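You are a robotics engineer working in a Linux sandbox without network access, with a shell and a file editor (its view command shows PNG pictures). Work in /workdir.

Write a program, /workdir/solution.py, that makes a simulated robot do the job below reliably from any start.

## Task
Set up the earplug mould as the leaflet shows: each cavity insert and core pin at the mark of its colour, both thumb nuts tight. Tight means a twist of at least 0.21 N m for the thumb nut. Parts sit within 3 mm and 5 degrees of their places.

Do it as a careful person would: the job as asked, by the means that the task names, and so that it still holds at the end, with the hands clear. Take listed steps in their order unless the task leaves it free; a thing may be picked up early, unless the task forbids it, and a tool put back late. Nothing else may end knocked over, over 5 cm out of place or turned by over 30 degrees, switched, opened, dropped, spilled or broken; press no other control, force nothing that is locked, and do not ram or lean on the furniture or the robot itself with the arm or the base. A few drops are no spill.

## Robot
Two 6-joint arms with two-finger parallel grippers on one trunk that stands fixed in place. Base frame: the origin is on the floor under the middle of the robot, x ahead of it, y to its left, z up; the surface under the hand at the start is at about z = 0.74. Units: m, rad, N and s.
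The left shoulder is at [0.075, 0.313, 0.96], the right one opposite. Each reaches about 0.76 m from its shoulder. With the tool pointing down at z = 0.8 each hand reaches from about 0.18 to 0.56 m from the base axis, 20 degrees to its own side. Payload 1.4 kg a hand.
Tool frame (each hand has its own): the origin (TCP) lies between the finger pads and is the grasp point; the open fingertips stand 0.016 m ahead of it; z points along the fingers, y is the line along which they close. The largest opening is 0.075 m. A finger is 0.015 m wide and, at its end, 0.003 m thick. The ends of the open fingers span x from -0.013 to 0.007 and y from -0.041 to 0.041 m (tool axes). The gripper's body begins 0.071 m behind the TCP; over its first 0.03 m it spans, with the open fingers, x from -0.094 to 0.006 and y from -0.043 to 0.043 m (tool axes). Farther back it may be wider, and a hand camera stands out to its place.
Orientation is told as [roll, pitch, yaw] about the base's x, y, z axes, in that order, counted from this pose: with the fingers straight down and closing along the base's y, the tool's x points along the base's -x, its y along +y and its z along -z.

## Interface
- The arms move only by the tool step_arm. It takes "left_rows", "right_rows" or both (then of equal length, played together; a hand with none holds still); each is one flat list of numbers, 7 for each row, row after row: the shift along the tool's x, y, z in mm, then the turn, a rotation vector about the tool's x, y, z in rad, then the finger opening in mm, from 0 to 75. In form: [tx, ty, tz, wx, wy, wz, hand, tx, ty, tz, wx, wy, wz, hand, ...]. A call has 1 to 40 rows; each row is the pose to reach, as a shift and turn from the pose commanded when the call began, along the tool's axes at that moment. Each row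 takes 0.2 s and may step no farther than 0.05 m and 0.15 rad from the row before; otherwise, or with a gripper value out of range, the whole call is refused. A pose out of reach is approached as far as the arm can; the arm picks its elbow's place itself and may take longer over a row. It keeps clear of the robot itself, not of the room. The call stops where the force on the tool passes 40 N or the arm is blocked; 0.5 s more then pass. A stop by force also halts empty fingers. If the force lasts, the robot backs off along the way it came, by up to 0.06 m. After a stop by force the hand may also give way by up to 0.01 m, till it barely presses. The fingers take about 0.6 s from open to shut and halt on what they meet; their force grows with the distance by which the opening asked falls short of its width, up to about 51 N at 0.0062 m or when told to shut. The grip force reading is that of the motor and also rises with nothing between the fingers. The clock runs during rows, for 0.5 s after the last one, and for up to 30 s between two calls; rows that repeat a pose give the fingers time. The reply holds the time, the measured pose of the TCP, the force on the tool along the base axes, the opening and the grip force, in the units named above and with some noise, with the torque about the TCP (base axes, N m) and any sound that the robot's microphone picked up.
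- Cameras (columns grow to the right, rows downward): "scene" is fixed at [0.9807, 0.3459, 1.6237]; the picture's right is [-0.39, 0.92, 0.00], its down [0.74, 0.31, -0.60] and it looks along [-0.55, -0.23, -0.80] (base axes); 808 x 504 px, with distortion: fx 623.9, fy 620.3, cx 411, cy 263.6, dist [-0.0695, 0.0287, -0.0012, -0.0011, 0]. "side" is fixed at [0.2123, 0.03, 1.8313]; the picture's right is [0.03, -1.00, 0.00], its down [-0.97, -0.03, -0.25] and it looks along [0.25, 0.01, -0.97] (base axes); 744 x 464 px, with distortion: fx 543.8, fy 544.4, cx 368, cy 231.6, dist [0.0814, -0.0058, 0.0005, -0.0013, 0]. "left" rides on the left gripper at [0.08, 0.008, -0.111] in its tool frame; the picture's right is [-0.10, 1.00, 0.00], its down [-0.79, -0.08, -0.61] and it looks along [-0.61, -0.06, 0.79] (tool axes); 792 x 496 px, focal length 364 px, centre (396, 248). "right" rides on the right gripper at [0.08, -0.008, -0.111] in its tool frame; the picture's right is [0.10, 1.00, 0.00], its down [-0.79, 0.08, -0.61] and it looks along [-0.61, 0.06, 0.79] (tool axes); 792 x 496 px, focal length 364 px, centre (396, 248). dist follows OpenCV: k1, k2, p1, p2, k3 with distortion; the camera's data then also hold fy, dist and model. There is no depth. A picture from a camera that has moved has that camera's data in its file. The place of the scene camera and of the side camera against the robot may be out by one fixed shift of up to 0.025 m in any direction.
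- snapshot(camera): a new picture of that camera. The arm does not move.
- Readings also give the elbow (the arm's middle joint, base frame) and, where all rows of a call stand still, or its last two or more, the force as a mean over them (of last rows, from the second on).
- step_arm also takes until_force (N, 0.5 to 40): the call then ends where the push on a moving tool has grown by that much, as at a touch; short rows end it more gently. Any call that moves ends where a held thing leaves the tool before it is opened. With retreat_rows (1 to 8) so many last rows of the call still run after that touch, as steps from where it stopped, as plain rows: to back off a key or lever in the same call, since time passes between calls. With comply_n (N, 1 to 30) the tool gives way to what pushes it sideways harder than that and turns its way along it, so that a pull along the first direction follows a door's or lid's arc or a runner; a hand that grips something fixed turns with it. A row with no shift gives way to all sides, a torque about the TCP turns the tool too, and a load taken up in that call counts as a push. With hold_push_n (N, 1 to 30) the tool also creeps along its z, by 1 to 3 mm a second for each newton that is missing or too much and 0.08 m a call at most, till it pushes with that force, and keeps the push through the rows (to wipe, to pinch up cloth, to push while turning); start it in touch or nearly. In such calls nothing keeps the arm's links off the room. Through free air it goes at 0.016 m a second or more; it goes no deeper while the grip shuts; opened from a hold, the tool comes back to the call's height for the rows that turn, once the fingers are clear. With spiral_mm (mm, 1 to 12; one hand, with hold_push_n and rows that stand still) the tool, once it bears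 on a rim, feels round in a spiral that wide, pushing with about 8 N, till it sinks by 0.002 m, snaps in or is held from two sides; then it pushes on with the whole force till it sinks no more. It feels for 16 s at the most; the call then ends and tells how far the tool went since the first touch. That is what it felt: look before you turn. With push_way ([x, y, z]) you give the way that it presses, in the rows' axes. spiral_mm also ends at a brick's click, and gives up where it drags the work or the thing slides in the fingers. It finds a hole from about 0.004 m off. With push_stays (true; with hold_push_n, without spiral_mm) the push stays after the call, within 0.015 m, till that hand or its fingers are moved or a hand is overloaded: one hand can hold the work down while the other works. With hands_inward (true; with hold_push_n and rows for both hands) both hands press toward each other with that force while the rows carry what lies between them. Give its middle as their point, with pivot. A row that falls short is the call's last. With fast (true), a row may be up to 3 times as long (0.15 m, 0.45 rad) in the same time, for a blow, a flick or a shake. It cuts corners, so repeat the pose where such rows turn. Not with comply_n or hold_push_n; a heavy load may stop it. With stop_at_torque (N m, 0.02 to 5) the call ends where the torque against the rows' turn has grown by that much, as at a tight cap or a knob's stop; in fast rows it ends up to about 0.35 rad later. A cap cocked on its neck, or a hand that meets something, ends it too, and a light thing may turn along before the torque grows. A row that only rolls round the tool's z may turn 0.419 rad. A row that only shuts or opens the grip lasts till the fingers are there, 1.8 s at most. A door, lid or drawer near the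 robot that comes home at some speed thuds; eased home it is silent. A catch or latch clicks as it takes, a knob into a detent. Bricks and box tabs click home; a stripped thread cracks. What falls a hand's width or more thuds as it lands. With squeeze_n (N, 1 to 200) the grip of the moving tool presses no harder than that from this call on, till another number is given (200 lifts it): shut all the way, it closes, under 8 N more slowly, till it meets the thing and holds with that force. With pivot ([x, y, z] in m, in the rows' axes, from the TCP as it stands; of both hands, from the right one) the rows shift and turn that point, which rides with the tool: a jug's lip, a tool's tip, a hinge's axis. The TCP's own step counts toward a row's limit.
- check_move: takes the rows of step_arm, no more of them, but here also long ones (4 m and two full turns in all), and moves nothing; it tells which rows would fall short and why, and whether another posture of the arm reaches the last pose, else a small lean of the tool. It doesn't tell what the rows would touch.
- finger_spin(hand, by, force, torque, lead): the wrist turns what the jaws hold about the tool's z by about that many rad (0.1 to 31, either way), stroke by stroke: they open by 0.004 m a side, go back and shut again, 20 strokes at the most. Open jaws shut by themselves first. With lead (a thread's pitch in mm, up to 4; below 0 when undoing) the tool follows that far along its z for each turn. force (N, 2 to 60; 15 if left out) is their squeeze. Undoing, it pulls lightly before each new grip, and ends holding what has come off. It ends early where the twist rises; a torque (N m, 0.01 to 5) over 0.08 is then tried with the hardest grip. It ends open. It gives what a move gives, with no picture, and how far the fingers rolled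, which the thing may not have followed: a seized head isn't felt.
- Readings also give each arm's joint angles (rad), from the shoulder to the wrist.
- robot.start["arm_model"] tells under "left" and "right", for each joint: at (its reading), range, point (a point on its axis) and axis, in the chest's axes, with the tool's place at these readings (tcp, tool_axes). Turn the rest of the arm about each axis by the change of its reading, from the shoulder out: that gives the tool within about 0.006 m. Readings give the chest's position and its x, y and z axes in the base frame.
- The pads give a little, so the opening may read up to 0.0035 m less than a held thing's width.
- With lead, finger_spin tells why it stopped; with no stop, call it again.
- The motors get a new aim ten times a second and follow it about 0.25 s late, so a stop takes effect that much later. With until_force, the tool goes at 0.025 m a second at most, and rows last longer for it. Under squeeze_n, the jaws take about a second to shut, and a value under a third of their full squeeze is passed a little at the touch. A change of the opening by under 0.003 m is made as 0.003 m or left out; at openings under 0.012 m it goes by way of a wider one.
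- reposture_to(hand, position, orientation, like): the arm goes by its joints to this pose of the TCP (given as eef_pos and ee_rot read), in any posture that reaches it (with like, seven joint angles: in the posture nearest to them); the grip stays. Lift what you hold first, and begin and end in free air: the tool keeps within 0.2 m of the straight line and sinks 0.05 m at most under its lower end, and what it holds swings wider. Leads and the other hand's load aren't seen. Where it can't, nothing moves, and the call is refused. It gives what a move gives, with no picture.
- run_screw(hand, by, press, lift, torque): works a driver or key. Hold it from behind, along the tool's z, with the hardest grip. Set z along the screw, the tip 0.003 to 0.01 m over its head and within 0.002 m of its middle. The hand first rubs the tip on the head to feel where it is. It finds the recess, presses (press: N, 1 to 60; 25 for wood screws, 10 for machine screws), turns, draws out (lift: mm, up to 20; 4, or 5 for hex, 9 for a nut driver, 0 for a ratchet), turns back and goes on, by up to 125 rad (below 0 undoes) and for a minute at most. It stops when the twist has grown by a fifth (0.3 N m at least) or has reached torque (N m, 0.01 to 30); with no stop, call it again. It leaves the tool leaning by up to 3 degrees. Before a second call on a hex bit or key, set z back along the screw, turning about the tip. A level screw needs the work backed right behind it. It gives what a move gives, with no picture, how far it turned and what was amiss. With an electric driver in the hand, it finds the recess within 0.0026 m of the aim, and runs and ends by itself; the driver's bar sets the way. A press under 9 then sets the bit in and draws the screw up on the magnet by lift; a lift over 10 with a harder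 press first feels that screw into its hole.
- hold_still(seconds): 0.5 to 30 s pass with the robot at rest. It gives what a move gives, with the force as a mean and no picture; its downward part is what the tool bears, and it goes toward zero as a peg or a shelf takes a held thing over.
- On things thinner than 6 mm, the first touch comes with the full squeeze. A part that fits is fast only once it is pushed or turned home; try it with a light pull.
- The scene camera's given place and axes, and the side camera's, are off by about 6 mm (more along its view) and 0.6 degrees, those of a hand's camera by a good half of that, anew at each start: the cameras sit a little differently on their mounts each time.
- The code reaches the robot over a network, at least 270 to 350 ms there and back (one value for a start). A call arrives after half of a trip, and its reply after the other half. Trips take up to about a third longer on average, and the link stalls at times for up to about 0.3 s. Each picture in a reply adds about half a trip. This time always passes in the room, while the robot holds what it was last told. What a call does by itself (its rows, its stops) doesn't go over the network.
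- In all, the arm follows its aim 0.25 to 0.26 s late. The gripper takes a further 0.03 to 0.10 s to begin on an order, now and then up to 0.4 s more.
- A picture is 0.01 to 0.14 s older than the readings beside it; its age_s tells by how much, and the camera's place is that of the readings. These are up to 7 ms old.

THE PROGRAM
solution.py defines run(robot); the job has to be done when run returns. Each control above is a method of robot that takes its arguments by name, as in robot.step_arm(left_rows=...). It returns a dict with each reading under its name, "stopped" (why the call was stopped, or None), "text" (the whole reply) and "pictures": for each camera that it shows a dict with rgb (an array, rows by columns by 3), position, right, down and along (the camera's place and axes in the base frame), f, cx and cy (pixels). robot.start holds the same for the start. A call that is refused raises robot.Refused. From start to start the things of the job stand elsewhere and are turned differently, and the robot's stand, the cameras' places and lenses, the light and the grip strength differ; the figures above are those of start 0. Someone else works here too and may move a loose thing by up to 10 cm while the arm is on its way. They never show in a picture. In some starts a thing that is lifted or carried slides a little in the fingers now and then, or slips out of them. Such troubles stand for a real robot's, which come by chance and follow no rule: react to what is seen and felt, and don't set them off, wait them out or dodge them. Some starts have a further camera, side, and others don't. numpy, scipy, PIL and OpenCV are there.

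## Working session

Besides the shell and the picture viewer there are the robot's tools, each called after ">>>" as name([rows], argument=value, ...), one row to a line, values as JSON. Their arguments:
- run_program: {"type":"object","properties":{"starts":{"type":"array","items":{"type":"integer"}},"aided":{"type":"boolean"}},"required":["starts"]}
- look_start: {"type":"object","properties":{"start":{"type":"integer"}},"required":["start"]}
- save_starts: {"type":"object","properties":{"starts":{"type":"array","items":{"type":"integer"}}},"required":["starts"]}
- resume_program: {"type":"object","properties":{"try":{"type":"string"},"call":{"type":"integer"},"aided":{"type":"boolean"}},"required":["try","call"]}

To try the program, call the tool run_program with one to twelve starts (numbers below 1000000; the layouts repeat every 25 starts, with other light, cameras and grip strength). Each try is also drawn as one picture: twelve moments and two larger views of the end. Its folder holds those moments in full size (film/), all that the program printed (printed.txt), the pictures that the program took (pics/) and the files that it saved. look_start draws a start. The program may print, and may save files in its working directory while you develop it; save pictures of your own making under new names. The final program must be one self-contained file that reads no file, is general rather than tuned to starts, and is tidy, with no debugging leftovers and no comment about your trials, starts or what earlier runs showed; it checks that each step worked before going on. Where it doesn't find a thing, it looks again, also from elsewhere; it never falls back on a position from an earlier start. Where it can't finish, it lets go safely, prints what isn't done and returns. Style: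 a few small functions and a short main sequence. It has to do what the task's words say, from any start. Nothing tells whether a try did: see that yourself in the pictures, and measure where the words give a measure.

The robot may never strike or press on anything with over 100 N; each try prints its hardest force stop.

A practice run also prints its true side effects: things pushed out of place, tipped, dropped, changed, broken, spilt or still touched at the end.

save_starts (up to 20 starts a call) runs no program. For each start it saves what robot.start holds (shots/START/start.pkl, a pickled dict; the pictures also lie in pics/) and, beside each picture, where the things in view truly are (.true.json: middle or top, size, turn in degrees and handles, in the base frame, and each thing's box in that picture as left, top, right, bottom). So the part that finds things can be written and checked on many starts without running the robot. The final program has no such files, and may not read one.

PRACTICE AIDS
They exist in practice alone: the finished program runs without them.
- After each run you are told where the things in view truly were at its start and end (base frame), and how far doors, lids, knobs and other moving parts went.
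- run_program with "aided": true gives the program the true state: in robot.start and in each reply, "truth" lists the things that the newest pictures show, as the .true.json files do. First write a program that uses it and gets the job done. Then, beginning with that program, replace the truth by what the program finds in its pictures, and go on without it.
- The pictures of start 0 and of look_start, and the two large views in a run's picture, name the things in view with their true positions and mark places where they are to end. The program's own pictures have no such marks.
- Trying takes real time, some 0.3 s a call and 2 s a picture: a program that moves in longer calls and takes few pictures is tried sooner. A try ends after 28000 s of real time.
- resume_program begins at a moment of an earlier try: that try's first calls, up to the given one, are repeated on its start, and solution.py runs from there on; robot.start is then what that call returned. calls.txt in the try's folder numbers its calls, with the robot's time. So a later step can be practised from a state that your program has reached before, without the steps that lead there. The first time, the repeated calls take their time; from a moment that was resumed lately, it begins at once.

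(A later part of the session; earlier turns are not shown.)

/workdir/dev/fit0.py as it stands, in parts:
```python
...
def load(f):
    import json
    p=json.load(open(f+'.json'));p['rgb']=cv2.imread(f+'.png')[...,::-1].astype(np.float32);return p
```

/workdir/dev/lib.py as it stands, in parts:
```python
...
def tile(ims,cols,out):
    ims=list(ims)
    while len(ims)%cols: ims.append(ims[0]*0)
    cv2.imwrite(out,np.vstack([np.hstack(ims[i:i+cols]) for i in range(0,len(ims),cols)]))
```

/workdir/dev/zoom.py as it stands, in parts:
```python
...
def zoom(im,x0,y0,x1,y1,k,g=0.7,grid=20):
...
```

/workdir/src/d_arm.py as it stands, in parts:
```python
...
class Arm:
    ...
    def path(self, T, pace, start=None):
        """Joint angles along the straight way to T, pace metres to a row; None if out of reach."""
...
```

```bash
cd /workdir && cat src/c_vision.py
```

```text
# ---------------------------------------------------------------- pictures

class Picture:
    """A white-balanced picture of a hand camera, with the camera's pose."""

    def __init__(self, data, camera):
        rgb = data["rgb"].astype(np.float32)
        grey = rgb.mean(axis=2)
        bright = (grey > np.median(grey)) & (rgb.max(axis=2) < 250)
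        self.rgb = rgb / np.median(rgb[bright], axis=0)
        self.hsv = cv2.cvtColor(cv2.GaussianBlur(self.rgb, (0, 0), 0.7), cv2.COLOR_RGB2HSV)
        self.f, self.centre = data["f"], np.array([data["cx"], data["cy"]]) - 0.5
        self.camera, self.masks = camera, {}
        self.hidden = np.zeros(grey.shape, np.uint8)

    def mask(self, colour):
        if colour not in self.masks:
            hue, saturation, value = cv2.split(self.hsv)
            low, high = HUES[colour]
            least = 0.42 if colour in ("brass", "orange") else 0.25
            inside = ((hue - low) % 360 < high - low) & (saturation > least) & (saturation * value > 0.035)
            self.masks[colour] = inside.astype(np.float32)
        return self.masks[colour]

    def blobs(self, colour, least=12):
        """The pixels of each patch of a colour."""
        mask = cv2.morphologyEx(self.mask(colour).astype(np.uint8), cv2.MORPH_OPEN, np.ones((2, 2)))
        count, labels, stats, _ = cv2.connectedComponentsWithStats(mask)
        return [np.argwhere(labels[y:y + h, x:x + w] == i)[:, ::-1] + [x - 0.5, y - 0.5]
                for i, (x, y, w, h, area) in enumerate(stats) if i and area >= least]

    def project(self, points):
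        q = (points - self.camera[:3, 3]) @ self.camera[:3, :3]
        return self.f * q[..., :2] / np.maximum(q[..., 2:], 0.01) + self.centre

    def ray(self, pixel):
        return unit(self.camera[:3, :3] @ np.r_[(pixel - self.centre) / self.f, 1])

    def on_level(self, pixel, z):
        ray = self.ray(pixel)
        return self.camera[:3, 3] + ray * (z - self.camera[2, 3]) / min(ray[2], -0.05)

    def covered(self, solids):
        """What the hand and these convex solids hide."""
        hidden = self.hidden.copy()
        for solid in solids:
            hull = cv2.convexHull(np.round(self.project(solid)).astype(np.int32))
            cv2.fillConvexPoly(hidden, hull, 1)
            cv2.polylines(hidden, [hull], True, 1, 4)
        return hidden

    def shows(self, pixels, hidden):
        size = np.array(hidden.shape[::-1])
        inside = np.all((pixels > 3) & (pixels < size - 4), axis=-1)
        cells = np.clip(np.round(pixels).astype(int), 0, size - 1)
        return inside & (hidden[cells[..., 1], cells[..., 0]] == 0)

    def find_edges(self, pixels, outward, kinds, reach):
        """How far outward each expected edge truly lies, and whether it was found."""
        steps = np.arange(-reach - 2, reach + 2.1, 0.5)
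        grid = pixels[:, None] + steps[:, None] * outward[:, None]
        along = (outward[:, ::-1] * [1, -1])[:, None]

        def scan(image):
            return sum(cv2.remap(image, (grid + k * along).astype(np.float32), None, cv2.INTER_LINEAR,
                                 borderMode=cv2.BORDER_REPLICATE) for k in (-0.8, 0, 0.8)) / 3

        colour = scan(self.rgb)
        change = colour[:, 5:-3] - colour[:, 3:-5]
        strength = norm(change, axis=2)
        score = strength / np.sqrt(norm(colour[:, 4:-4], axis=2) + 0.1)
        for kind in set(kinds):
            rows = kinds == kind
            if kind in HUES:
                inside = scan(self.mask(kind))[rows]
                score[rows] *= np.clip(inside[:, :-8] - inside[:, 8:], 0, 1) ** 2
            elif kind == "hole":
                score[rows] *= change[rows].sum(axis=2) > 0
        score[:, 1:-1] *= (strength[:, 1:-1] >= strength[:, :-2]) & (strength[:, 1:-1] >= strength[:, 2:])
        score *= 1 - 0.5 * (steps[4:-4] / reach) ** 2
        best = score[:, 1:-1].argmax(axis=1) + 1
        rows = np.arange(len(best))
        a, b, c = (strength[rows, best + k] for k in (-1, 0, 1))
        peak = np.clip((a - c) / np.minimum(a - 2 * b + c, -1e-9), -1, 1)
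        return steps[4:-4][best] + 0.25 * peak, score[rows, best] > 0.025


class Fit:
    """A thing's pose, moved from a guess until its edges lie on those of a picture.

    edges(T) gives the edge points and their kinds at pose T; trust is the information
    matrix of the guess, and sharpness that of the picture alone.
    """

    def __init__(self, picture, guess, trust, edges, hidden, reaches=(8, 5, 3, 2, 2)):
        self.T = guess
        for reach in reaches:
            points, directions, self.kinds = edges(self.T)
            pixels = picture.project(points)
            outward = unit(picture.project(points + 1e-4 * directions) - pixels)[:, ::-1] * [-1, 1]
            self.visible = picture.shows(pixels, hidden)
            shift, found = picture.find_edges(pixels, outward, self.kinds, reach)
            used = (found & self.visible) * np.where(self.kinds == "rim", 0.3, 1.0)
            self.seen = pixels + shift[:, None] * outward
            own = apply(inv(self.T), points)
            for width in (reach / 2, reach / 4, reach / 5):
                points = apply(self.T, own)
                pixels = picture.project(points)
                miss = np.sum((self.seen - pixels) * outward, axis=1)
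                slope = np.stack([np.sum((picture.project(points + 1e-5 * e) - pixels) * outward, axis=1)
                                  for e in np.eye(3)], axis=1) / 1e-5
                J = np.c_[slope, np.cross(points - self.T[:3, 3], slope)]
                weighted = J.T * used / (1 + (miss / width) ** 2) / 0.7 ** 2
                self.sharpness = weighted @ J
                pull = weighted @ miss - trust @ offset(self.T, guess)
                self.T = nudged(self.T, np.linalg.solve(self.sharpness + trust, pull))
        self.agrees = found & self.visible & (np.abs(miss) < 0.9)

    def share(self, kinds=None):
        """The share of the visible edge points that the picture bears out."""
        rows = self.kinds != "rim" if kinds is None else np.isin(self.kinds, kinds)
        return self.agrees[rows].sum() / max(self.visible[rows].sum(), 8)


def trusted(shift, turn):
    """The information matrix of a pose known to these spreads (m and rad; one or three each)."""
    return np.diag(np.r_[np.ones(3) * shift, np.ones(3) * turn] ** -2.0)


def fit_plate(picture, plate, guess, trust, solids=(), reaches=(8, 5, 3, 2, 2)):
    def edges(T):
        return apply(T, plate.edges[:, :3]), plate.edges[:, 3:] @ T[:3, :3].T, plate.kinds

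    hidden = picture.covered([apply(guess, solid) for solid in [*plate.posts, *solids]])
    return Fit(picture, guess, trust, edges, hidden, reaches)


def plate_guesses(picture, plate, z):
    """Level poses at which a plate's marks would lie on patches of their colours."""
    spots = {c: [picture.on_level(b.mean(axis=0), z) for b in picture.blobs(c)] for c in COLOURS}
    guesses = []
    for first, second in itertools.combinations(COLOURS, 2):
        for a, b in itertools.product(spots[first], spots[second]):
            scale = norm(b - a) / (ROW[second] - ROW[first])
            if 0.75 < scale < 1.3:
                expected = {c: a + unit(b - a) * scale * (ROW[c] - ROW[first]) for c in COLOURS}
                votes = sum(any(norm(s - expected[c]) < 6 * MM for s in spots[c]) for c in COLOURS)
                R = rot(heading(b - a) * Z)
                eye = picture.camera[:3, 3]
                guesses.append((votes, pose(R, eye + (a - eye) / scale - R @ plate.marks[first])))
    distinct = []
    for _, T in sorted(guesses, key=lambda g: -g[0]):
        if all(norm(T[:3, 3] - other[:3, 3]) > 25 * MM for other in distinct):
            distinct.append(T)
    return distinct[:5]


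def find_plate(picture, plate, z, expected=None, solids=()):
    """The best fit of a plate in the picture, or None."""
    trust = trusted(0.02, 4 * DEG)
    best = None
    for guess in ([] if expected is None else [expected]) + plate_guesses(picture, plate, z):
        fit = fit_plate(picture, plate, guess, trust, solids)
        fit = fit_plate(picture, plate, fit.T, trust, solids, (3, 2, 2))
        sound = (fit.share(COLOURS) > 0.6 and fit.share(["hole"]) > 0.35 and fit.agrees.sum() > 70
                 and abs(fit.T[2, 3] - z) < 0.05 and angle_between(fit.T[:3, 2], Z) < 14 * DEG)
        if sound and (best is None or fit.agrees.sum() > best.agrees.sum()):
            best = fit
        if best and best.share() > 0.75:
            break
    return best


def finger_solids(gap):
    return [(bulk + Y * gap / 2) * [1, side, 1] for bulk in FINGER_BULK for side in (-1, 1)]


def fit_fingers(picture, tool, gap):
    """Where the fingers truly are before the camera."""
    outline = np.vstack([line(*edge) for edge in FINGER_OUTLINE]) + np.r_[Y * gap / 2, 0, 0, 0]
    both = np.vstack([outline * [1, 1, 1, -1, -1, -1], outline * [1, -1, 1, 1, -1, 1]])

    def edges(T):
        return apply(T, both[:, :3]), both[:, 3:] @ T[:3, :3].T, np.full(len(both), "hole")

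    return Fit(picture, tool, trusted(5 * MM, 1e-4), edges, np.zeros_like(picture.hidden), (24, 16, 10, 5, 3, 2))


def fit_round(picture, part, guess, trust, solids=(), reaches=(8, 5, 3, 2, 2)):
    def edges(T):
        points = apply(T, part.shape)
        pixels = picture.project(points)
        ring = cv2.convexHull(pixels.astype(np.float32), clockwise=True, returnPoints=False)[:, 0]
        ring = np.r_[ring, ring[0]]
        run = np.r_[0, np.cumsum(norm(np.diff(pixels[ring], axis=0), axis=1))]
        at = (np.arange(60) + 0.5) / 60 * run[-1]

        def outline(where):
            return np.stack([np.interp(where, run, points[ring, k], period=run[-1]) for k in range(3)], axis=1)

        return outline(at), unit(outline(at + 1) - outline(at - 1)), np.full(len(at), part.colour)

    return Fit(picture, guess, trust, edges, picture.covered(solids), reaches)


def round_guess(picture, part, blob, R, z):
    """The pose, turned by R and with its foot at height z, at which a part would cover a patch."""
    middle = R @ part.middle
    centre = (blob.min(axis=0) + blob.max(axis=0)) / 2
    T = pose(R, picture.on_level(centre, z + middle[2]) - middle)
    outline = cv2.convexHull(picture.project(apply(T, part.shape)).astype(np.float32))
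    return T, cv2.contourArea(cv2.convexHull(blob.astype(np.float32))) / max(cv2.contourArea(outline), 1)
```

```bash
cd /workdir && cat src/d_arm.py; cat exp/e1.py; cat dev/devtools.py dev/lib.py dev/sheet.py dev/zoom.py
```

```text
# ---------------------------------------------------------------- arms

JOINTS = [0, 1, 3, 4, 5, 6]
STIFFNESS = np.array([80, 80, 80, 10, 10, 10.0])  # N m per rad
PLAY = np.array([3.2, 1.0, 0.7, 0.7, 1.8, 0.8]) * 1e-3
LAG = np.array([[-12, -29, -21, -14, -16, -14], [12, 21, 15, 14, 16, 14]]) * 1e-3  # friction, down and up
MARGIN = np.array([0.1, 0.1, 0.3, 0.08, 0.2, 0.08])
OPEN = 0.075
ROW_WEIGHT = np.array([1, 1, 1, 0.2, 0.2, 0.2])


class Arm:
    """One arm: its kinematics as the camera corrects them, and moves that allow for friction."""

    def __init__(self, robot, side):
        self.robot, self.side, self.sign = robot, side, 1 if side == "left" else -1
        model, chest = robot.start["arm_model"][side], np.array(robot.start["chest position"])
        self.zero = np.array(model["at"])[JOINTS]
        self.low, self.high = np.array(model["range"])[JOINTS].T
        self.points = np.array(model["point"])[JOINTS] + chest
        self.axes = unit(np.array(model["axis"])[JOINTS])
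        axes = Rotation.from_matrix(np.array(model["tool_axes"]).T).as_matrix()
        self.tool = pose(axes, model["tcp"] + chest)
        # joint offsets, joint sag, tool offset, table height, and x, y and yaw of the plate in view
        self.errors = np.r_[np.zeros(6), 0, 0.03, 0, 0.1, 0.1, 0, np.zeros(10)]
        self.doubt = np.diag(np.r_[0.01, 0.02, 0.02, 0.04, 0.03, 0.05, 0, 0.02, 0.04, 0.1, 0.1, 0,
                                   [1.5 * MM] * 3, [0.4 * DEG] * 3, 4 * MM, 1, 1, 1] ** 2)
        self.q, self.gap, self.lag, self.load = self.zero.copy(), OPEN, LAG.copy(), 0.0
        self.take(robot.start)
        self.command = self.chain(self.zero)[0]
        self.mount = inv(self.command) @ camera_pose(robot.start["pictures"][side])

    def chain(self, q):
        """The tool's pose by the nominal model, with each joint's point and axis."""
        T, points, axes = np.eye(4), [], []
        for point, axis, turn in zip(self.points, self.axes, q - self.zero):
            points.append(apply(T, point))
            axes.append(T[:3, :3] @ axis)
            R = rot(axis * turn)
            T = T @ pose(R, point - R @ point)
        return T @ self.tool, np.array(points), np.array(axes)

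    def jacobian(self, q, at=None):
        T, points, axes = self.chain(q)
        return np.c_[np.cross(axes, (T[:3, 3] if at is None else at) - points), axes].T

    def levers(self, q):
        return -self.jacobian(q, apply(self.chain(q)[0], (-0.044, 0, -0.11)))[2]

    def place(self, q):
        """The tool's true pose at these joint angles."""
        e = self.errors
        T = self.chain(q + e[:6] + e[6:12] * self.levers(q))[0] @ pose(rot(e[15:18]), e[12:15])
        return shifted(T, e[18] * Z)

    @property
    def T(self):
        return self.place(self.q)

    def solve(self, T, q=None, rounds=25):
        """Joint angles that put the tool at T, or None."""
        q = self.q if q is None else q
        for _ in range(rounds):
            miss = offset(T, self.place(q)) * ROW_WEIGHT
            if norm(miss) < 5e-5:
                return q
            J = self.jacobian(q) * ROW_WEIGHT[:, None]
            step = np.linalg.solve(J.T @ J + 2e-5 * np.eye(6), J.T @ miss)
            q = np.clip(q + step / max(1, np.abs(step).max() / 0.5), self.low + MARGIN, self.high - MARGIN)
        return None

    def take(self, reply):
        """Take over the readings of a reply."""
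        self.reply = reply
        q = np.array(reply[self.side + "_joint angles"])[JOINTS]
        read = pose(Rotation.from_euler("xyz", reply[self.side + "_ee_rot"]).as_matrix() @ DOWN,
                    reply[self.side + "_eef_pos"])
        weight = np.array([4, 4, 4, 1, 1, 1]) / 4e-4
        J = self.jacobian(q) * weight[:, None]
        q += np.linalg.solve(J.T @ J + np.eye(6) / 5e-4 ** 2, J.T @ (offset(read, self.chain(q)[0]) * weight))
        self.q = np.clip(self.q, q - PLAY, q + PLAY)
        self.opening = reply[self.side + "_finger_gap"]

    def send(self, aims, **options):
        """Play rows of joint aims."""
        poses = [self.command]
        for aim in aims:
            T = self.chain(np.clip(aim, self.low + 0.01, self.high - 0.01))[0]
            last, step = poses[-1], offset(T, poses[-1])
            count = int(max(norm(step[:3]) / 0.045, norm(step[3:]) / 0.14)) + 1
            poses += [nudged(last, step * (i + 1) / count) for i in range(count)]
        for first in range(1, len(poses), 40):
            part = poses[first:first + 40]
            rows = [inv(self.command) @ T for T in part]
            flat = [float(v) for D in rows for v in (*D[:3, 3] / MM, *rotvec(D[:3, :3]), self.gap / MM)]
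            self.take(self.robot.step_arm(**{self.side + "_rows": flat}, **options))
            self.command = part[-1]
            if self.reply["stopped"]:
                print("stopped", self.reply["stopped"])
                return False
        return True

    def aims(self, path, force=(0, 0, 0)):
        """The aims that draw the joints along a path against friction, with a force to spare."""
        aims, at, way = [], self.q.copy(), np.zeros(6)
        for q in path:
            moves = np.abs(q - at) > 1.5e-3
            way, at = np.where(moves, np.sign(q - at), way), np.where(moves, q, at)
            lag = np.where(way > 0, self.lag[1], np.where(way < 0, self.lag[0], self.lag.mean(axis=0)))
            aims.append(q + lag + self.jacobian(q)[:3].T @ (np.array(force) + self.load * Z) / STIFFNESS)
        return aims, way

    def path(self, T, pace, start=None):
        """Joint angles along the straight way to T, pace metres to a row; None if out of reach."""
        q = self.q if start is None else start
        origin = self.place(q)
        step = offset(T, origin)
        count = int(max(norm(step[:3]), norm(step[3:]) * 0.2) / pace) + 1
        path = []
        for i in range(count):
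            q = self.solve(nudged(origin, step * (i + 1) / count), q)
            if q is None:
                return None
            path.append(q)
        return path

    def follow(self, path, force=(0, 0, 0), free=True, rest=3):
        aims, way = self.aims(path, force)
        before = self.q
        if self.send(aims + aims[-1:] * rest) and free:
            for j in np.flatnonzero(way * (self.q - before) > 5e-3):
                self.lag[int(way[j] > 0), j] += 0.3 * np.clip(path[-1][j] - self.q[j], -0.015, 0.015)

    def move(self, T, pace=0.008, **options):
        path = self.path(T, pace)
        if path is None:
            raise Stuck("a pose is out of reach")
        self.follow(path, **options)

    def settle(self, T, within=0.7 * MM, tries=4):
        for _ in range(tries):
            self.move(T)
            if norm(offset(T, self.T) * ROW_WEIGHT / [1, 1, 2, 4, 4, 4]) < within:
                break

    def grip(self, gap, squeeze=None):
        self.gap = gap
        flat = [0.0] * 6 + [gap / MM]
        options = {} if squeeze is None else {"squeeze_n": squeeze}
        self.take(self.robot.step_arm(**{self.side + "_rows": flat * 4}, **options))

    def look(self):
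        picture = Picture(self.robot.snapshot(camera=self.side)["pictures"][self.side], self.T @ self.mount)
        picture.hidden = picture.covered([apply(self.T, solid) for solid in finger_solids(self.opening)])
        return picture

    def find_fingers(self):
        """Correct the camera's place on the hand by the fingers in its picture."""
        fit = fit_fingers(self.look(), self.T, self.opening)
        if fit.share() > 0.8:
            self.mount = inv(fit.T) @ self.T @ self.mount
        return fit.share() > 0.8

    def forget_plate(self):
        self.doubt[19:], self.doubt[:, 19:] = 0, 0
        self.doubt[19:, 19:] = np.eye(3)

    def learn(self, fit, z):
        """Correct the kinematics by the sight of a plate that lies level with its top at z."""
        seen = inv(self.T) @ fit.T
        if self.doubt[19, 19] > 0.5:
            self.errors[19:] = [*fit.T[:2, 3], heading(fit.T[:3, 0])]
        noise = inv(fit.sharpness + trusted(0.1, 1)) * 2 + inv(trusted(0.6 * MM, 0.25 * DEG))
        before = self.errors.copy()
        for _ in range(2):
            T = self.T
            plate = T @ seen
            miss = offset(pose(rot(self.errors[21] * Z), [*self.errors[19:21], z]), plate)
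            J = self.jacobian(self.q, plate[:3, 3])
            H = np.zeros((6, 22))
            H[:, :6], H[:, 6:12] = J, J * self.levers(self.q)
            H[:3, 12:15], H[3:, 15:18] = T[:3, :3], T[:3, :3]
            H[:3, 15:18] = np.cross(T[:3, :3].T, plate[:3, 3] - T[:3, 3]).T
            H[2, 18], H[0, 19], H[1, 20], H[5, 21] = 1, -1, -1, -1
            miss += H @ (self.errors - before)
            spread = H @ self.doubt @ H.T + noise
            surprise = miss @ np.linalg.solve(spread, miss)
            if surprise > 40:
                self.errors = before
                self.forget_plate()
                return plate
            gain = self.doubt @ H.T @ inv(spread)
            self.errors = before + gain @ miss
        self.doubt = self.doubt - gain @ spread @ gain.T
        return self.T @ seen


class Stuck(Exception):
    """A step that cannot be carried out."""


def camera_pose(data):
    axes = Rotation.from_matrix(np.array([data["right"], data["down"], data["along"]]).T)
    return pose(axes.as_matrix(), data["position"])
def find_round(arm, pic, part, near=None):
    best=None
    for blob in pic.blobs(part.colour,40):
        T,size=round_guess(pic,part,blob,np.eye(3),part.rest)
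        if not(.6<size<1.5) or T[0,3]>.65 or (near is not None and norm(T[:2,3]-near[:2])>.03): continue
        f=fit_round(pic,part,T,trusted(np.array([.01,.01,.002]),.5*DEG))
        if best is None or f.share()>best.share(): best=f
    return best
def run(robot):
    try:
        tr=robot.start['truth']
        for side,parts in (('left',[(INSERTS['green'],(.457,.294),10),(PINS['blue'],(.53,.271),15)]),('right',[(NUT,(.468,-.083),0),(NOZZLE,(.466,-.143),10)])):
            A=Arm(robot,side);s=A.sign
            for p,yaw,lean in [((.36,.25*s,.97),0,5),((.38,.12*s,.92),-25*s,5),((.43,.08+.04*s,.88),-45*s,0),((.44,.08+.02*s,.89),0,15)]:
                A.move(pose(facing(yaw*DEG,lean*DEG),p),.03)
                if p[2]>.96: print('fingers',A.find_fingers(),A.mount[:3,3]*1000)
                f=find_plate(A.look(),BOLSTER,TABLE+.024)
                if f: T0=f.T;T=A.learn(f,TABLE+.024);print(T0[:3,3]*1000,T[:3,3]*1000,rotvec(rot(-heading(T[:3,0])*Z)@T[:3,:3])/DEG,heading(T[:3,0])/DEG)
            print(A.errors[:19]*1000)
            for part,xy,lean in parts:
                R=facing(heading(np.r_[xy,0]-A.points[0]),lean*DEG);at=np.r_[xy,part.rest]
                A.gap=part.width+.018
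                for h in (.06,.02,0):
                    goal=pose(R,at+Z*(part.grip+h)-R[:,2]*.016)
                    A.move(goal,.03 if h>.05 else .005)
                    e0=offset(A.T,goal)*U6
                    f=find_round(A,A.look(),part,at)
                    if f: at=f.T[:3,3];print(part.name,h,e0,at*1000,round(f.share(),2))
                A.settle(pose(R,at+Z*part.grip-R[:,2]*.016));T=A.T
                A.grip(0);print('gap',A.opening,offset(A.T,T)*U6);A.look()
                A.move(shifted(T,Z*.04),.004);A.look()
                A.move(pose(facing(heading(np.r_[xy,0]-A.points[0]),45*DEG),T[:3,3]+Z*.1-X*.1),.02);A.look()
                A.move(shifted(T,Z*.04),.02);A.settle(shifted(T,Z*.027));A.move(T,.003,free=False);print('back',offset(A.T,T)*U6)
                A.grip(part.width+.014);A.move(shifted(T,Z*.07),.005)
            print(A.lag*1000)
            A.gap=OPEN;A.move(pose(facing(0),(.28,.36*s,.95)),.03)
    finally: save()


# ---- development only
import pickle, time
np.set_printoptions(precision=2, suppress=True, linewidth=170)
U6 = np.r_[[1000] * 3, [57.3] * 3]
SHOTS = []
_look = Arm.look
def look_logged(self):
    p = _look(self)
    p.info = dict(side=self.side, T=self.T, camera=p.camera, opening=self.opening, time=self.reply["time"], q=self.q, n=len(SHOTS))
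    SHOTS.append(p.info)
    return p
Arm.look = look_logged
def save():
    pickle.dump(SHOTS, open('shots.pkl', 'wb'))
def truth(arm, name):
    return [(t['centre'], t['yaw'], t['tilt']) for t in arm.robot.snapshot(camera='side').get('truth', []) if t['name'] == name]
import sys,glob,pickle,json,time
exec(''.join(open(f).read() for f in sorted(glob.glob('/workdir/src/[abc]_*.py'))))
np.set_printoptions(precision=3,suppress=True,linewidth=170)
def campose(pic): return pose(Rotation.from_matrix(np.array([pic['right'],pic['down'],pic['along']]).T).as_matrix(),pic['position'])
def read_pose(r,side): return pose(Rotation.from_euler('xyz',r[side+'_ee_rot']).as_matrix()@DOWN,r[side+'_eef_pos'])
def render(pic,fits=(),box=None,k=1,pts=()):
    a=(np.clip(pic.rgb*.65,0,1)**.7*255).astype(np.uint8)[...,::-1]
    x0,y0,x1,y1=box or (0,0,792,496)
    a=cv2.resize(a[y0:y1,x0:x1],None,fx=k,fy=k,interpolation=cv2.INTER_CUBIC).copy()
    def dot(u,c): cv2.circle(a,tuple(np.clip(np.round((u-[x0,y0]+.5)*k-.5),-9e3,9e3).astype(int).tolist()),1 if k>1.5 else 0,c,-1)
    for f in fits:
        if f is None: continue
        for u,v,g in zip(f.seen,f.visible,f.agrees):
            if v: dot(u,(0,255,0) if g else (0,0,255))
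    for P in pts:
        for u in pic.project(P): dot(u,(0,255,255))
    return a
def tile(ims,cols,out):
    ims=list(ims)
    while len(ims)%cols: ims.append(ims[0]*0)
    cv2.imwrite(out,np.vstack([np.hstack(ims[i:i+cols]) for i in range(0,len(ims),cols)]))
import sys,cv2,numpy as np,glob
# sheet.py out cols scale gamma files...
out,cols,sc,g=sys.argv[1],int(sys.argv[2]),float(sys.argv[3]),float(sys.argv[4])
ims=[]
for f in sys.argv[5:]:
    im=cv2.imread(f); im=((im/255.)**g*255).astype(np.uint8)
    im=cv2.resize(im,(int(792*sc),int(496*sc)),interpolation=cv2.INTER_AREA if sc<1 else cv2.INTER_CUBIC)
    cv2.putText(im,f.split('/')[-1][:-4],(4,16),0,0.5,(0,255,255),1); ims.append(im)
while len(ims)%cols: ims.append(ims[0]*0)
cv2.imwrite(out,np.vstack([np.hstack(ims[i:i+cols]) for i in range(0,len(ims),cols)]))
import sys,cv2,numpy as np
def zoom(im,x0,y0,x1,y1,k,g=0.7,grid=20):
    a=((im[y0:y1,x0:x1]/255.)**g*255).astype(np.uint8)
    a=cv2.resize(a,None,fx=k,fy=k,interpolation=cv2.INTER_CUBIC)
    if grid:
        for x in range(-(-x0//grid)*grid,x1,grid):
            X=int((x-x0+.5)*k); cv2.line(a,(X,0),(X,8),(0,255,255),1); cv2.putText(a,str(x),(X-12,20),0,0.35,(0,255,255),1)
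        for y in range(-(-y0//grid)*grid,y1,grid):
            Y=int((y-y0+.5)*k); cv2.line(a,(0,Y),(8,Y),(0,255,255),1); cv2.putText(a,str(y),(10,Y+4),0,0.35,(0,255,255),1)
    return a
if __name__=='__main__':
    im=cv2.imread(sys.argv[2]); cv2.imwrite(sys.argv[1],zoom(im,*map(int,sys.argv[3:7]),float(sys.argv[7])))
```

```bash
cd /workdir && ls runs/008_start0 runs/008_start0/pics | head -80; cat runs/008_start0/printed.txt | head -60; python3 dev/sheet.py view/a.png 3 0.62 0.7 $(ls runs/008_start0/pics/*_left.png | tail -15); cat shots/0/pics/*left*.true.json 2>/dev/null | head -50; ls shots/0 shots/0/pics
```

```text
runs/008_start0:
calls.txt
film
film.png
pics
printed.txt
shots.pkl
solution.py

runs/008_start0/pics:
000_left.json
000_left.png
000_right.json
000_right.png
000_scene.json
000_scene.png
000_side.json
000_side.png
002_left.json
002_left.png
003_left.json
003_left.png
006_left.json
006_left.png
008_left.json
008_left.png
011_left.json
011_left.png
013_left.json
013_left.png
016_left.json
016_left.png
018_left.json
018_left.png
022_left.json
022_left.png
025_left.json
025_left.png
027_left.json
027_left.png
041_left.json
041_left.png
044_left.json
044_left.png
046_left.json
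046_left.png
050_left.json
050_left.png
053_left.json
053_left.png
055_left.json
055_left.png
067_right.json
067_right.png
068_right.json
068_right.png
070_right.json
070_right.png
fingers True [  79.14    8.53 -110.22]
[494.86  88.98 758.74] [501.27  88.02 763.98] [ 0.   -0.02  0.  ] -142.46494676107937
[496.85  83.19 763.2 ] [488.74  79.11 763.85] [-0.72  0.06  0.  ] -144.34680522222195
[487.86  79.36 765.52] [489.36  77.94 764.41] [-0.26 -0.42 -0.  ] -145.17212216411286
[488.35  74.83 764.01] [489.11  73.58 764.12] [-0.2  -0.01 -0.  ] -146.14339270901368
[  1.97 -17.55  12.39 -15.06 -19.36 -55.1    0.    27.16  14.59 124.42  69.25   0.    -0.6   -1.     0.19  -2.23  -5.15   1.61   0.22]
green insert 0.06 [-0.2   3.25 -0.42 -0.04  0.08  0.31] [458.6  290.08 740.59] 0.72
green insert 0.02 [-0.65  0.7   0.43  0.05 -0.06  0.17] [458.18 291.09 741.  ] 0.6
green insert 0 [-0.31 -0.06  1.47  0.1  -0.08 -0.14] [457.67 291.02 741.35] 0.58
gap 0.0227 [-0.   -0.   -0.   -0.    0.    0.01]
back [-0.04 -0.77  1.1  -0.07 -0.12 -0.13]
blue pin 0.06 [-0.99 -0.07  1.23 -0.12 -0.19  0.1 ] [521.04 268.86 754.74] 0.87
blue pin 0.02 [ 0.48  0.42  0.88 -0.05  0.    0.22] [518.38 268.73 754.76] 0.95
blue pin 0 [ 1.22  0.25  0.03 -0.03 -0.3   0.01] [517.51 268.53 753.69] 0.87
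gap 0.0 [-0.37  0.02 -0.26  0.    0.06 -0.  ]
back [-0.17 -0.08  2.38 -0.09 -0.16 -0.01]
[[-11.14 -27.95 -19.76 -12.55 -13.28 -11.92]
 [ 10.18  23.32  13.5   10.76  15.67  12.32]]
fingers True [  74.73   -5.81 -101.97]
[479.75  75.93 747.66] [513.37  78.22 764.28] [-0.03 -0.1  -0.  ] -145.74148251854947
Traceback (most recent call last):
  File "solution.py", line 614, in run
    A.move(pose(facing(yaw*DEG,lean*DEG),p),.03)
    ~~~~~~^^^^^^^^^^^^^^^^^^^^^^^^^^^^^^^^^^^^^^
  File "solution.py", line 514, in move
    raise Stuck("a pose is out of reach")
<run_path>.Stuck: a pose is out of reach
{"time_s": 0.0, "things": [{"name": "mould bolster", "centre": [0.492, 0.081, 0.773], "size": [0.21, 0.068, 0.066], "yaw": -145.0, "tilt": 0, "foot_top_z": [0.74, 0.806], "box": [3, 266, 173, 364]}, {"name": "cavity insert", "centre": [0.457, 0.294, 0.758], "size": [0.024, 0.024, 0.028], "yaw": -96.0, "tilt": 0, "foot_top_z": [0.744, 0.772]}, {"name": "core pin", "centre": [0.575, 0.267, 0.764], "size": [0.016, 0.016, 0.036], "yaw": -96.0, "tilt": 0, "foot_top_z": [0.746, 0.782]}, {"name": "cavity insert", "centre": [0.466, 0.39, 0.758], "size": [0.024, 0.024, 0.028], "yaw": -96.0, "tilt": 0, "foot_top_z": [0.744, 0.772], "box": [322, 285, 345, 314]}, {"name": "core pin", "centre": [0.53, 0.271, 0.764], "size": [0.016, 0.016, 0.036], "yaw": -96.0, "tilt": 0, "foot_top_z": [0.746, 0.782]}, {"name": "cavity insert", "centre": [0.452, 0.246, 0.758], "size": [0.024, 0.024, 0.028], "yaw": -96.0, "tilt": 0, "foot_top_z": [0.744, 0.772], "box": [205, 286, 222, 302]}, {"name": "core pin", "centre": [0.583, 0.346, 0.764], "size": [0.016, 0.016, 0.036], "yaw": -96.0, "tilt": 0, "foot_top_z": [0.746, 0.782], "box": [314, 361, 327, 376]}, {"name": "cavity insert", "centre": [0.462, 0.342, 0.758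], "size": [0.024, 0.024, 0.028], "yaw": -96.0, "tilt": 0, "foot_top_z": [0.744, 0.772]}, {"name": "core pin", "centre": [0.538, 0.351, 0.764], "size": [0.016, 0.016, 0.036], "yaw": -96.0, "tilt": 0, "foot_top_z": [0.746, 0.782], "box": [308, 341, 322, 356]}, {"name": "mould lid plate", "centre": [0.566, -0.146, 0.761], "size": [0.2, 0.056, 0.01], "yaw": -92.0, "tilt": 0, "foot_top_z": [0.756, 0.766], "box": [0, 357, 78, 388]}, {"name": "filling nozzle", "centre": [0.466, -0.143, 0.76], "size": [0.02, 0.02, 0.029], "yaw": -92.0, "tilt": 0, "foot_top_z": [0.746, 0.775]}, {"name": "thumb nut", "centre": [0.468, -0.083, 0.752], "size": [0.028, 0.028, 0.016], "yaw": -92.0, "tilt": 0, "foot_top_z": [0.744, 0.76], "box": [0, 317, 6, 333]}, {"name": "thumb nut", "centre": [0.463, -0.23, 0.752], "size": [0.028, 0.028, 0.016], "yaw": -58.0, "tilt": 0, "foot_top_z": [0.744, 0.76]}, {"name": "insert tray", "centre": [0.514, 0.313, 0.754], "size": [0.22, 0.22, 0.028], "yaw": -96.0, "tilt": 0, "foot_top_z": [0.74, 0.768], "box": [176, 256, 373, 372]}, {"name": "plate tray", "centre": [0.516, -0.144, 0.748], "size": [0.22, 0.22, 0.016], "yaw": -92.0, "tilt": 0, "foot_top_z": [0.74, 0.756], "box": [0, 287, 99, 391]}]}shots/0:
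pics
start.pkl

shots/0/pics:
000_left.json
000_left.png
000_left.true.json
000_right.json
000_right.png
000_right.true.json
000_scene.json
000_scene.png
000_scene.true.json
000_side.json
000_side.png
000_side.true.json
```

View /workdir/view/a.png

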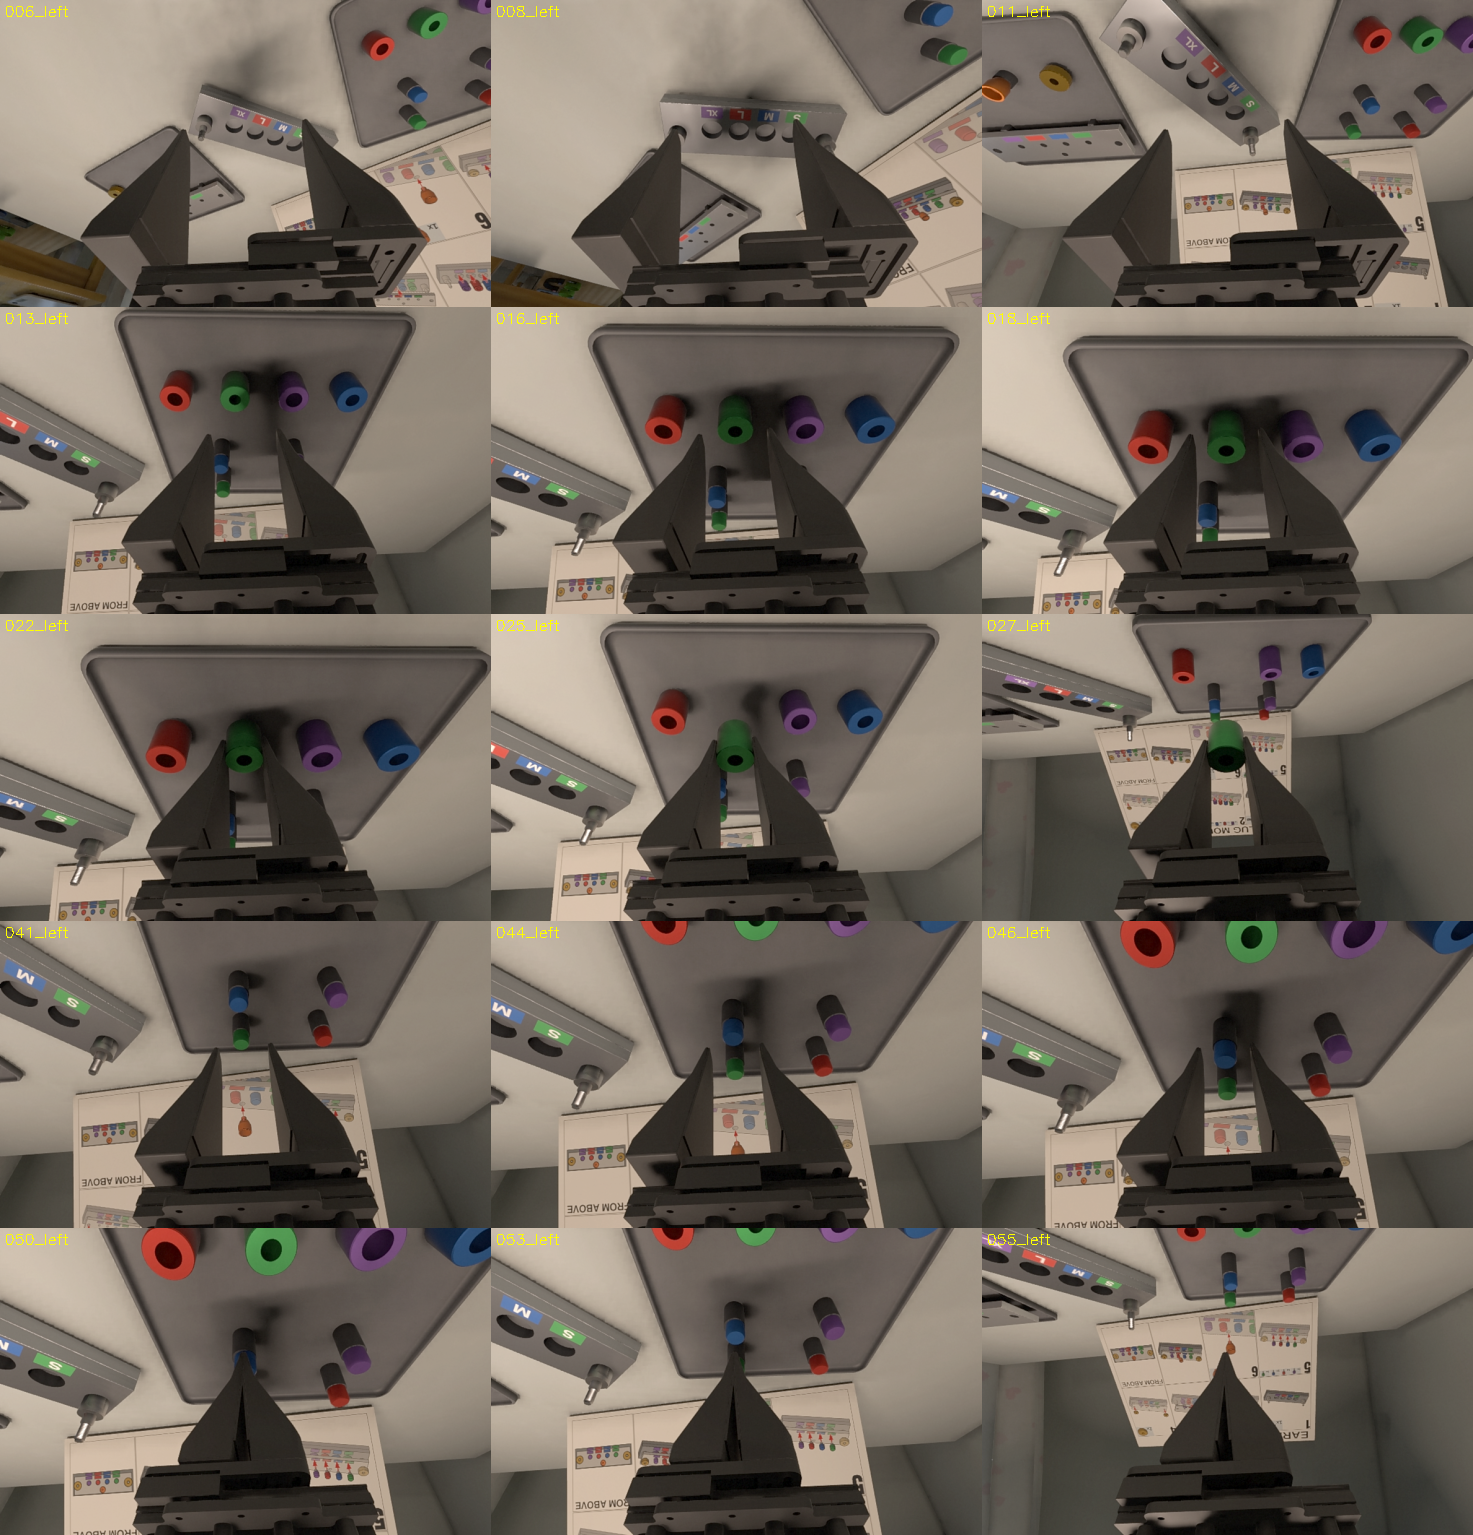

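View /workdir/start0/pics/000_side.png

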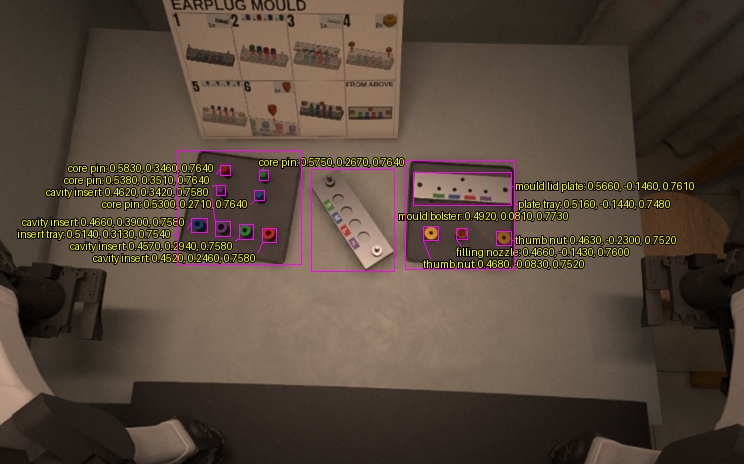

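```bash
cd /workdir && cat > dev/z1.py <<'E'
exec(open('/workdir/dev/lib.py').read())
sys.path.insert(0,'/workdir/dev')
from zoom import zoom
R='runs/008_start0/pics/'
ims=[]
for f,b in [('046',(340,120,440,260)),('046',(520,120,620,260)),('018',(340,130,440,270)),('025',(340,140,440,280)),('027',(340,140,440,280)),('018',(230,130,330,270))]:
    ims.append(zoom(cv2.imread(R+f+'_left.png'),*b,5,0.6,10))
tile(ims,3,'view/a.png')
E
python3 dev/z1.py
```

```text
(no output)
```

View /workdir/view/a.png

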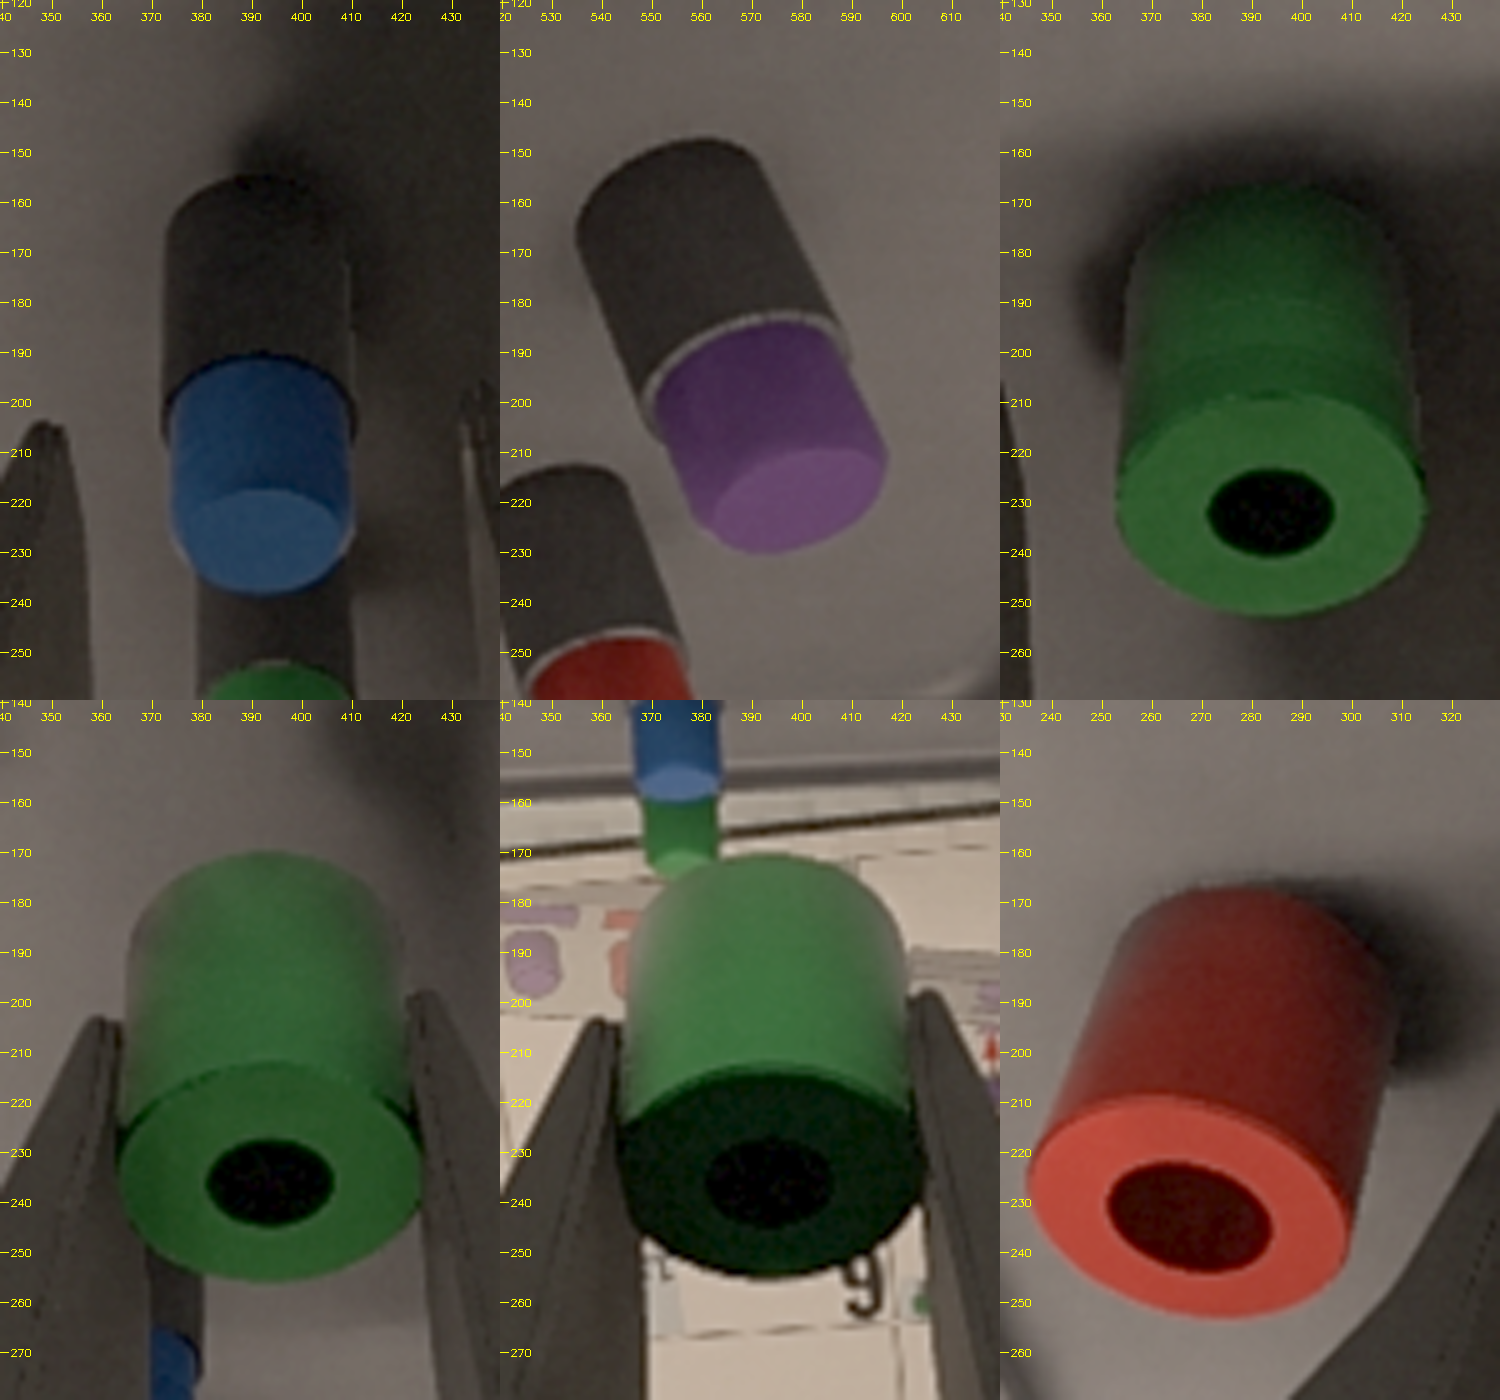

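```bash
cd /workdir && python3 - <<'E'
import json,glob
for i in range(25):
    th={}
    for f in sorted(glob.glob(f'shots/{i}/pics/*.true.json')):
        for t in json.load(open(f))['things']:
            th[(t['name'],tuple(t['centre']))]=t
    g=lambda n:[t for t in th.values() if t['name']==n]
    f=lambda n:' '.join('(%.3f,%.3f,%d%s)'%(*t['centre'][:2],t['yaw'],' T%d'%t['tilt'] if t['tilt'] else '') for t in g(n))
    print(i,'B',f('mould bolster'),'IT',f('insert tray'),'PT',f('plate tray'),'L',f('mould lid plate'),'N',f('thumb nut'), 'maxpin %.3f'%max([t['centre'][0] for t in g('core pin')]+[0]))
E
```

```text
0 B (0.492,0.081,-145) IT (0.514,0.313,-96) PT (0.516,-0.144,-92) L (0.566,-0.146,-92) N (0.468,-0.083,-92) (0.463,-0.230,-58) maxpin 0.583
1 B (0.470,-0.013,40) IT (0.513,0.240,-86) PT (0.519,-0.243,-91) L (0.569,-0.244,-91) N (0.470,-0.182,-91) (0.443,-0.333,15) maxpin 0.580
2 B (0.542,-0.019,-12) IT (0.504,0.229,-92) PT (0.518,-0.240,-91) L (0.568,-0.242,-91) N (0.470,-0.179,-91) (0.479,-0.360,-159 T17) maxpin 0.571
3 B (0.462,-0.029,-126) IT (0.516,0.235,-95) PT (0.520,-0.265,-90) L (0.570,-0.265,-90) N (0.470,-0.205,-90) (0.317,-0.310,-39) maxpin 0.584
4 B (0.548,0.047,-97) IT (0.520,0.285,-90) PT (0.520,-0.215,-90) L (0.570,-0.215,-90) N (0.470,-0.155,-90) (0.489,-0.336,-119 T16) maxpin 0.585
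5 B (0.499,-0.023,4) IT (0.518,0.208,-89) PT (0.507,-0.260,-80) L (0.556,-0.252,-80) N (0.447,-0.210,-80) (0.468,-0.328,-80) maxpin 0.584
6 B (0.490,-0.007,172) IT (0.503,0.224,-79) PT (0.511,-0.256,-85) L (0.561,-0.252,-85) N (0.456,-0.200,-85) (0.466,-0.320,-85) maxpin 0.575
7 B (0.462,-0.018,-76) IT (0.521,0.223,-88) PT (0.504,-0.255,-90) L (0.554,-0.256,-90) N (0.454,-0.195,-90) (0.456,-0.415,-38) maxpin 0.587
8 B (0.505,-0.093,-16) IT (0.509,0.120,-83) PT (0.483,-0.354,-91) L (0.533,-0.355,-91) N (0.433,-0.294,-91) (0.482,-0.516,-114) maxpin 0.578
9 B (0.488,0.033,48) IT (0.505,0.265,-92) PT (0.509,-0.221,-99) L (0.558,-0.229,-98) N (0.468,-0.155,-99) (0.439,-0.332,150 T17) maxpin 0.571
10 B (0.504,0.021,151) IT (0.516,0.255,-93) PT (0.514,-0.211,-95) L (0.564,-0.215,-95) N (0.469,-0.147,-95) (0.459,-0.267,-95) maxpin 0.584
11 B (0.560,0.091,-174) IT (0.508,0.291,-91) PT (0.500,-0.213,-94) L (0.550,-0.217,-94) N (0.454,-0.150,-94) (0.421,-0.255,-155) maxpin 0.574
12 B (0.535,-0.005,25) IT (0.514,0.257,-94) PT (0.513,-0.217,-87) L (0.563,-0.214,-87) N (0.460,-0.159,-87) (0.472,-0.368,169) maxpin 0.581
13 B (0.530,-0.050,165) IT (0.512,0.161,-96) PT (0.513,-0.314,-86) L (0.563,-0.311,-86) N (0.459,-0.257,-86) (0.484,-0.436,123 T16) maxpin 0.580
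14 B (0.556,0.039,168) IT (0.504,0.312,-90) PT (0.517,-0.152,-89) L (0.567,-0.151,-89) N (0.465,-0.093,-89) (0.383,-0.296,-172) maxpin 0.570
15 B (0.545,0.064,32) IT (0.500,0.276,-89) PT (0.520,-0.215,-90) L (0.570,-0.215,-90) N (0.470,-0.155,-90) (0.475,-0.294,29) maxpin 0.566
16 B (0.547,0.083,-60) IT (0.505,0.333,-93) PT (0.520,-0.165,-90) L (0.570,-0.165,-90) N (0.470,-0.105,-90) (0.452,-0.321,-14) maxpin 0.572
17 B (0.526,0.044,144) IT (0.520,0.285,-90) PT (0.470,-0.188,-87) L (0.520,-0.185,-86) N (0.416,-0.131,-86) (0.424,-0.311,70 T17) maxpin 0.585
18 B (0.506,0.028,-179) IT (0.514,0.271,-94) PT (0.482,-0.190,-90) L (0.532,-0.190,-90) N (0.432,-0.130,-90) (0.485,-0.369,-22) maxpin 0.581
19 B (0.549,0.036,3) IT (0.516,0.344,-96) PT (0.520,-0.165,-90) L (0.570,-0.165,-90) N (0.470,-0.105,-90) (0.485,-0.326,-43) maxpin 0.585
20 B (0.473,-0.006,-175) IT (0.518,0.227,-88) PT (0.491,-0.243,-91) L (0.541,-0.244,-91) N (0.442,-0.182,-91) (0.430,-0.324,9) maxpin 0.584
21 B (0.498,0.105,37) IT (0.504,0.332,-90) PT (0.511,-0.163,-85) L (0.561,-0.159,-85) N (0.457,-0.107,-85) (0.452,-0.239,-50) maxpin 0.569
22 B (0.534,0.092,98) IT (0.520,0.335,-90) PT (0.501,-0.159,-85) L (0.551,-0.155,-85) N (0.446,-0.104,-85) (0.475,-0.237,-43) maxpin 0.585
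23 B (0.540,0.124,7) IT (0.557,0.307,-88) PT (0.567,-0.162,-87) L (0.617,-0.159,-87) N (0.514,-0.105,-87) (0.528,-0.251,-15) maxpin 0.623
24 B (0.491,0.079,-150) IT (0.516,0.320,-91) PT  L (0.564,-0.140,-81) N (0.456,-0.096,-81) (0.487,-0.311,-103) maxpin 0.582
```

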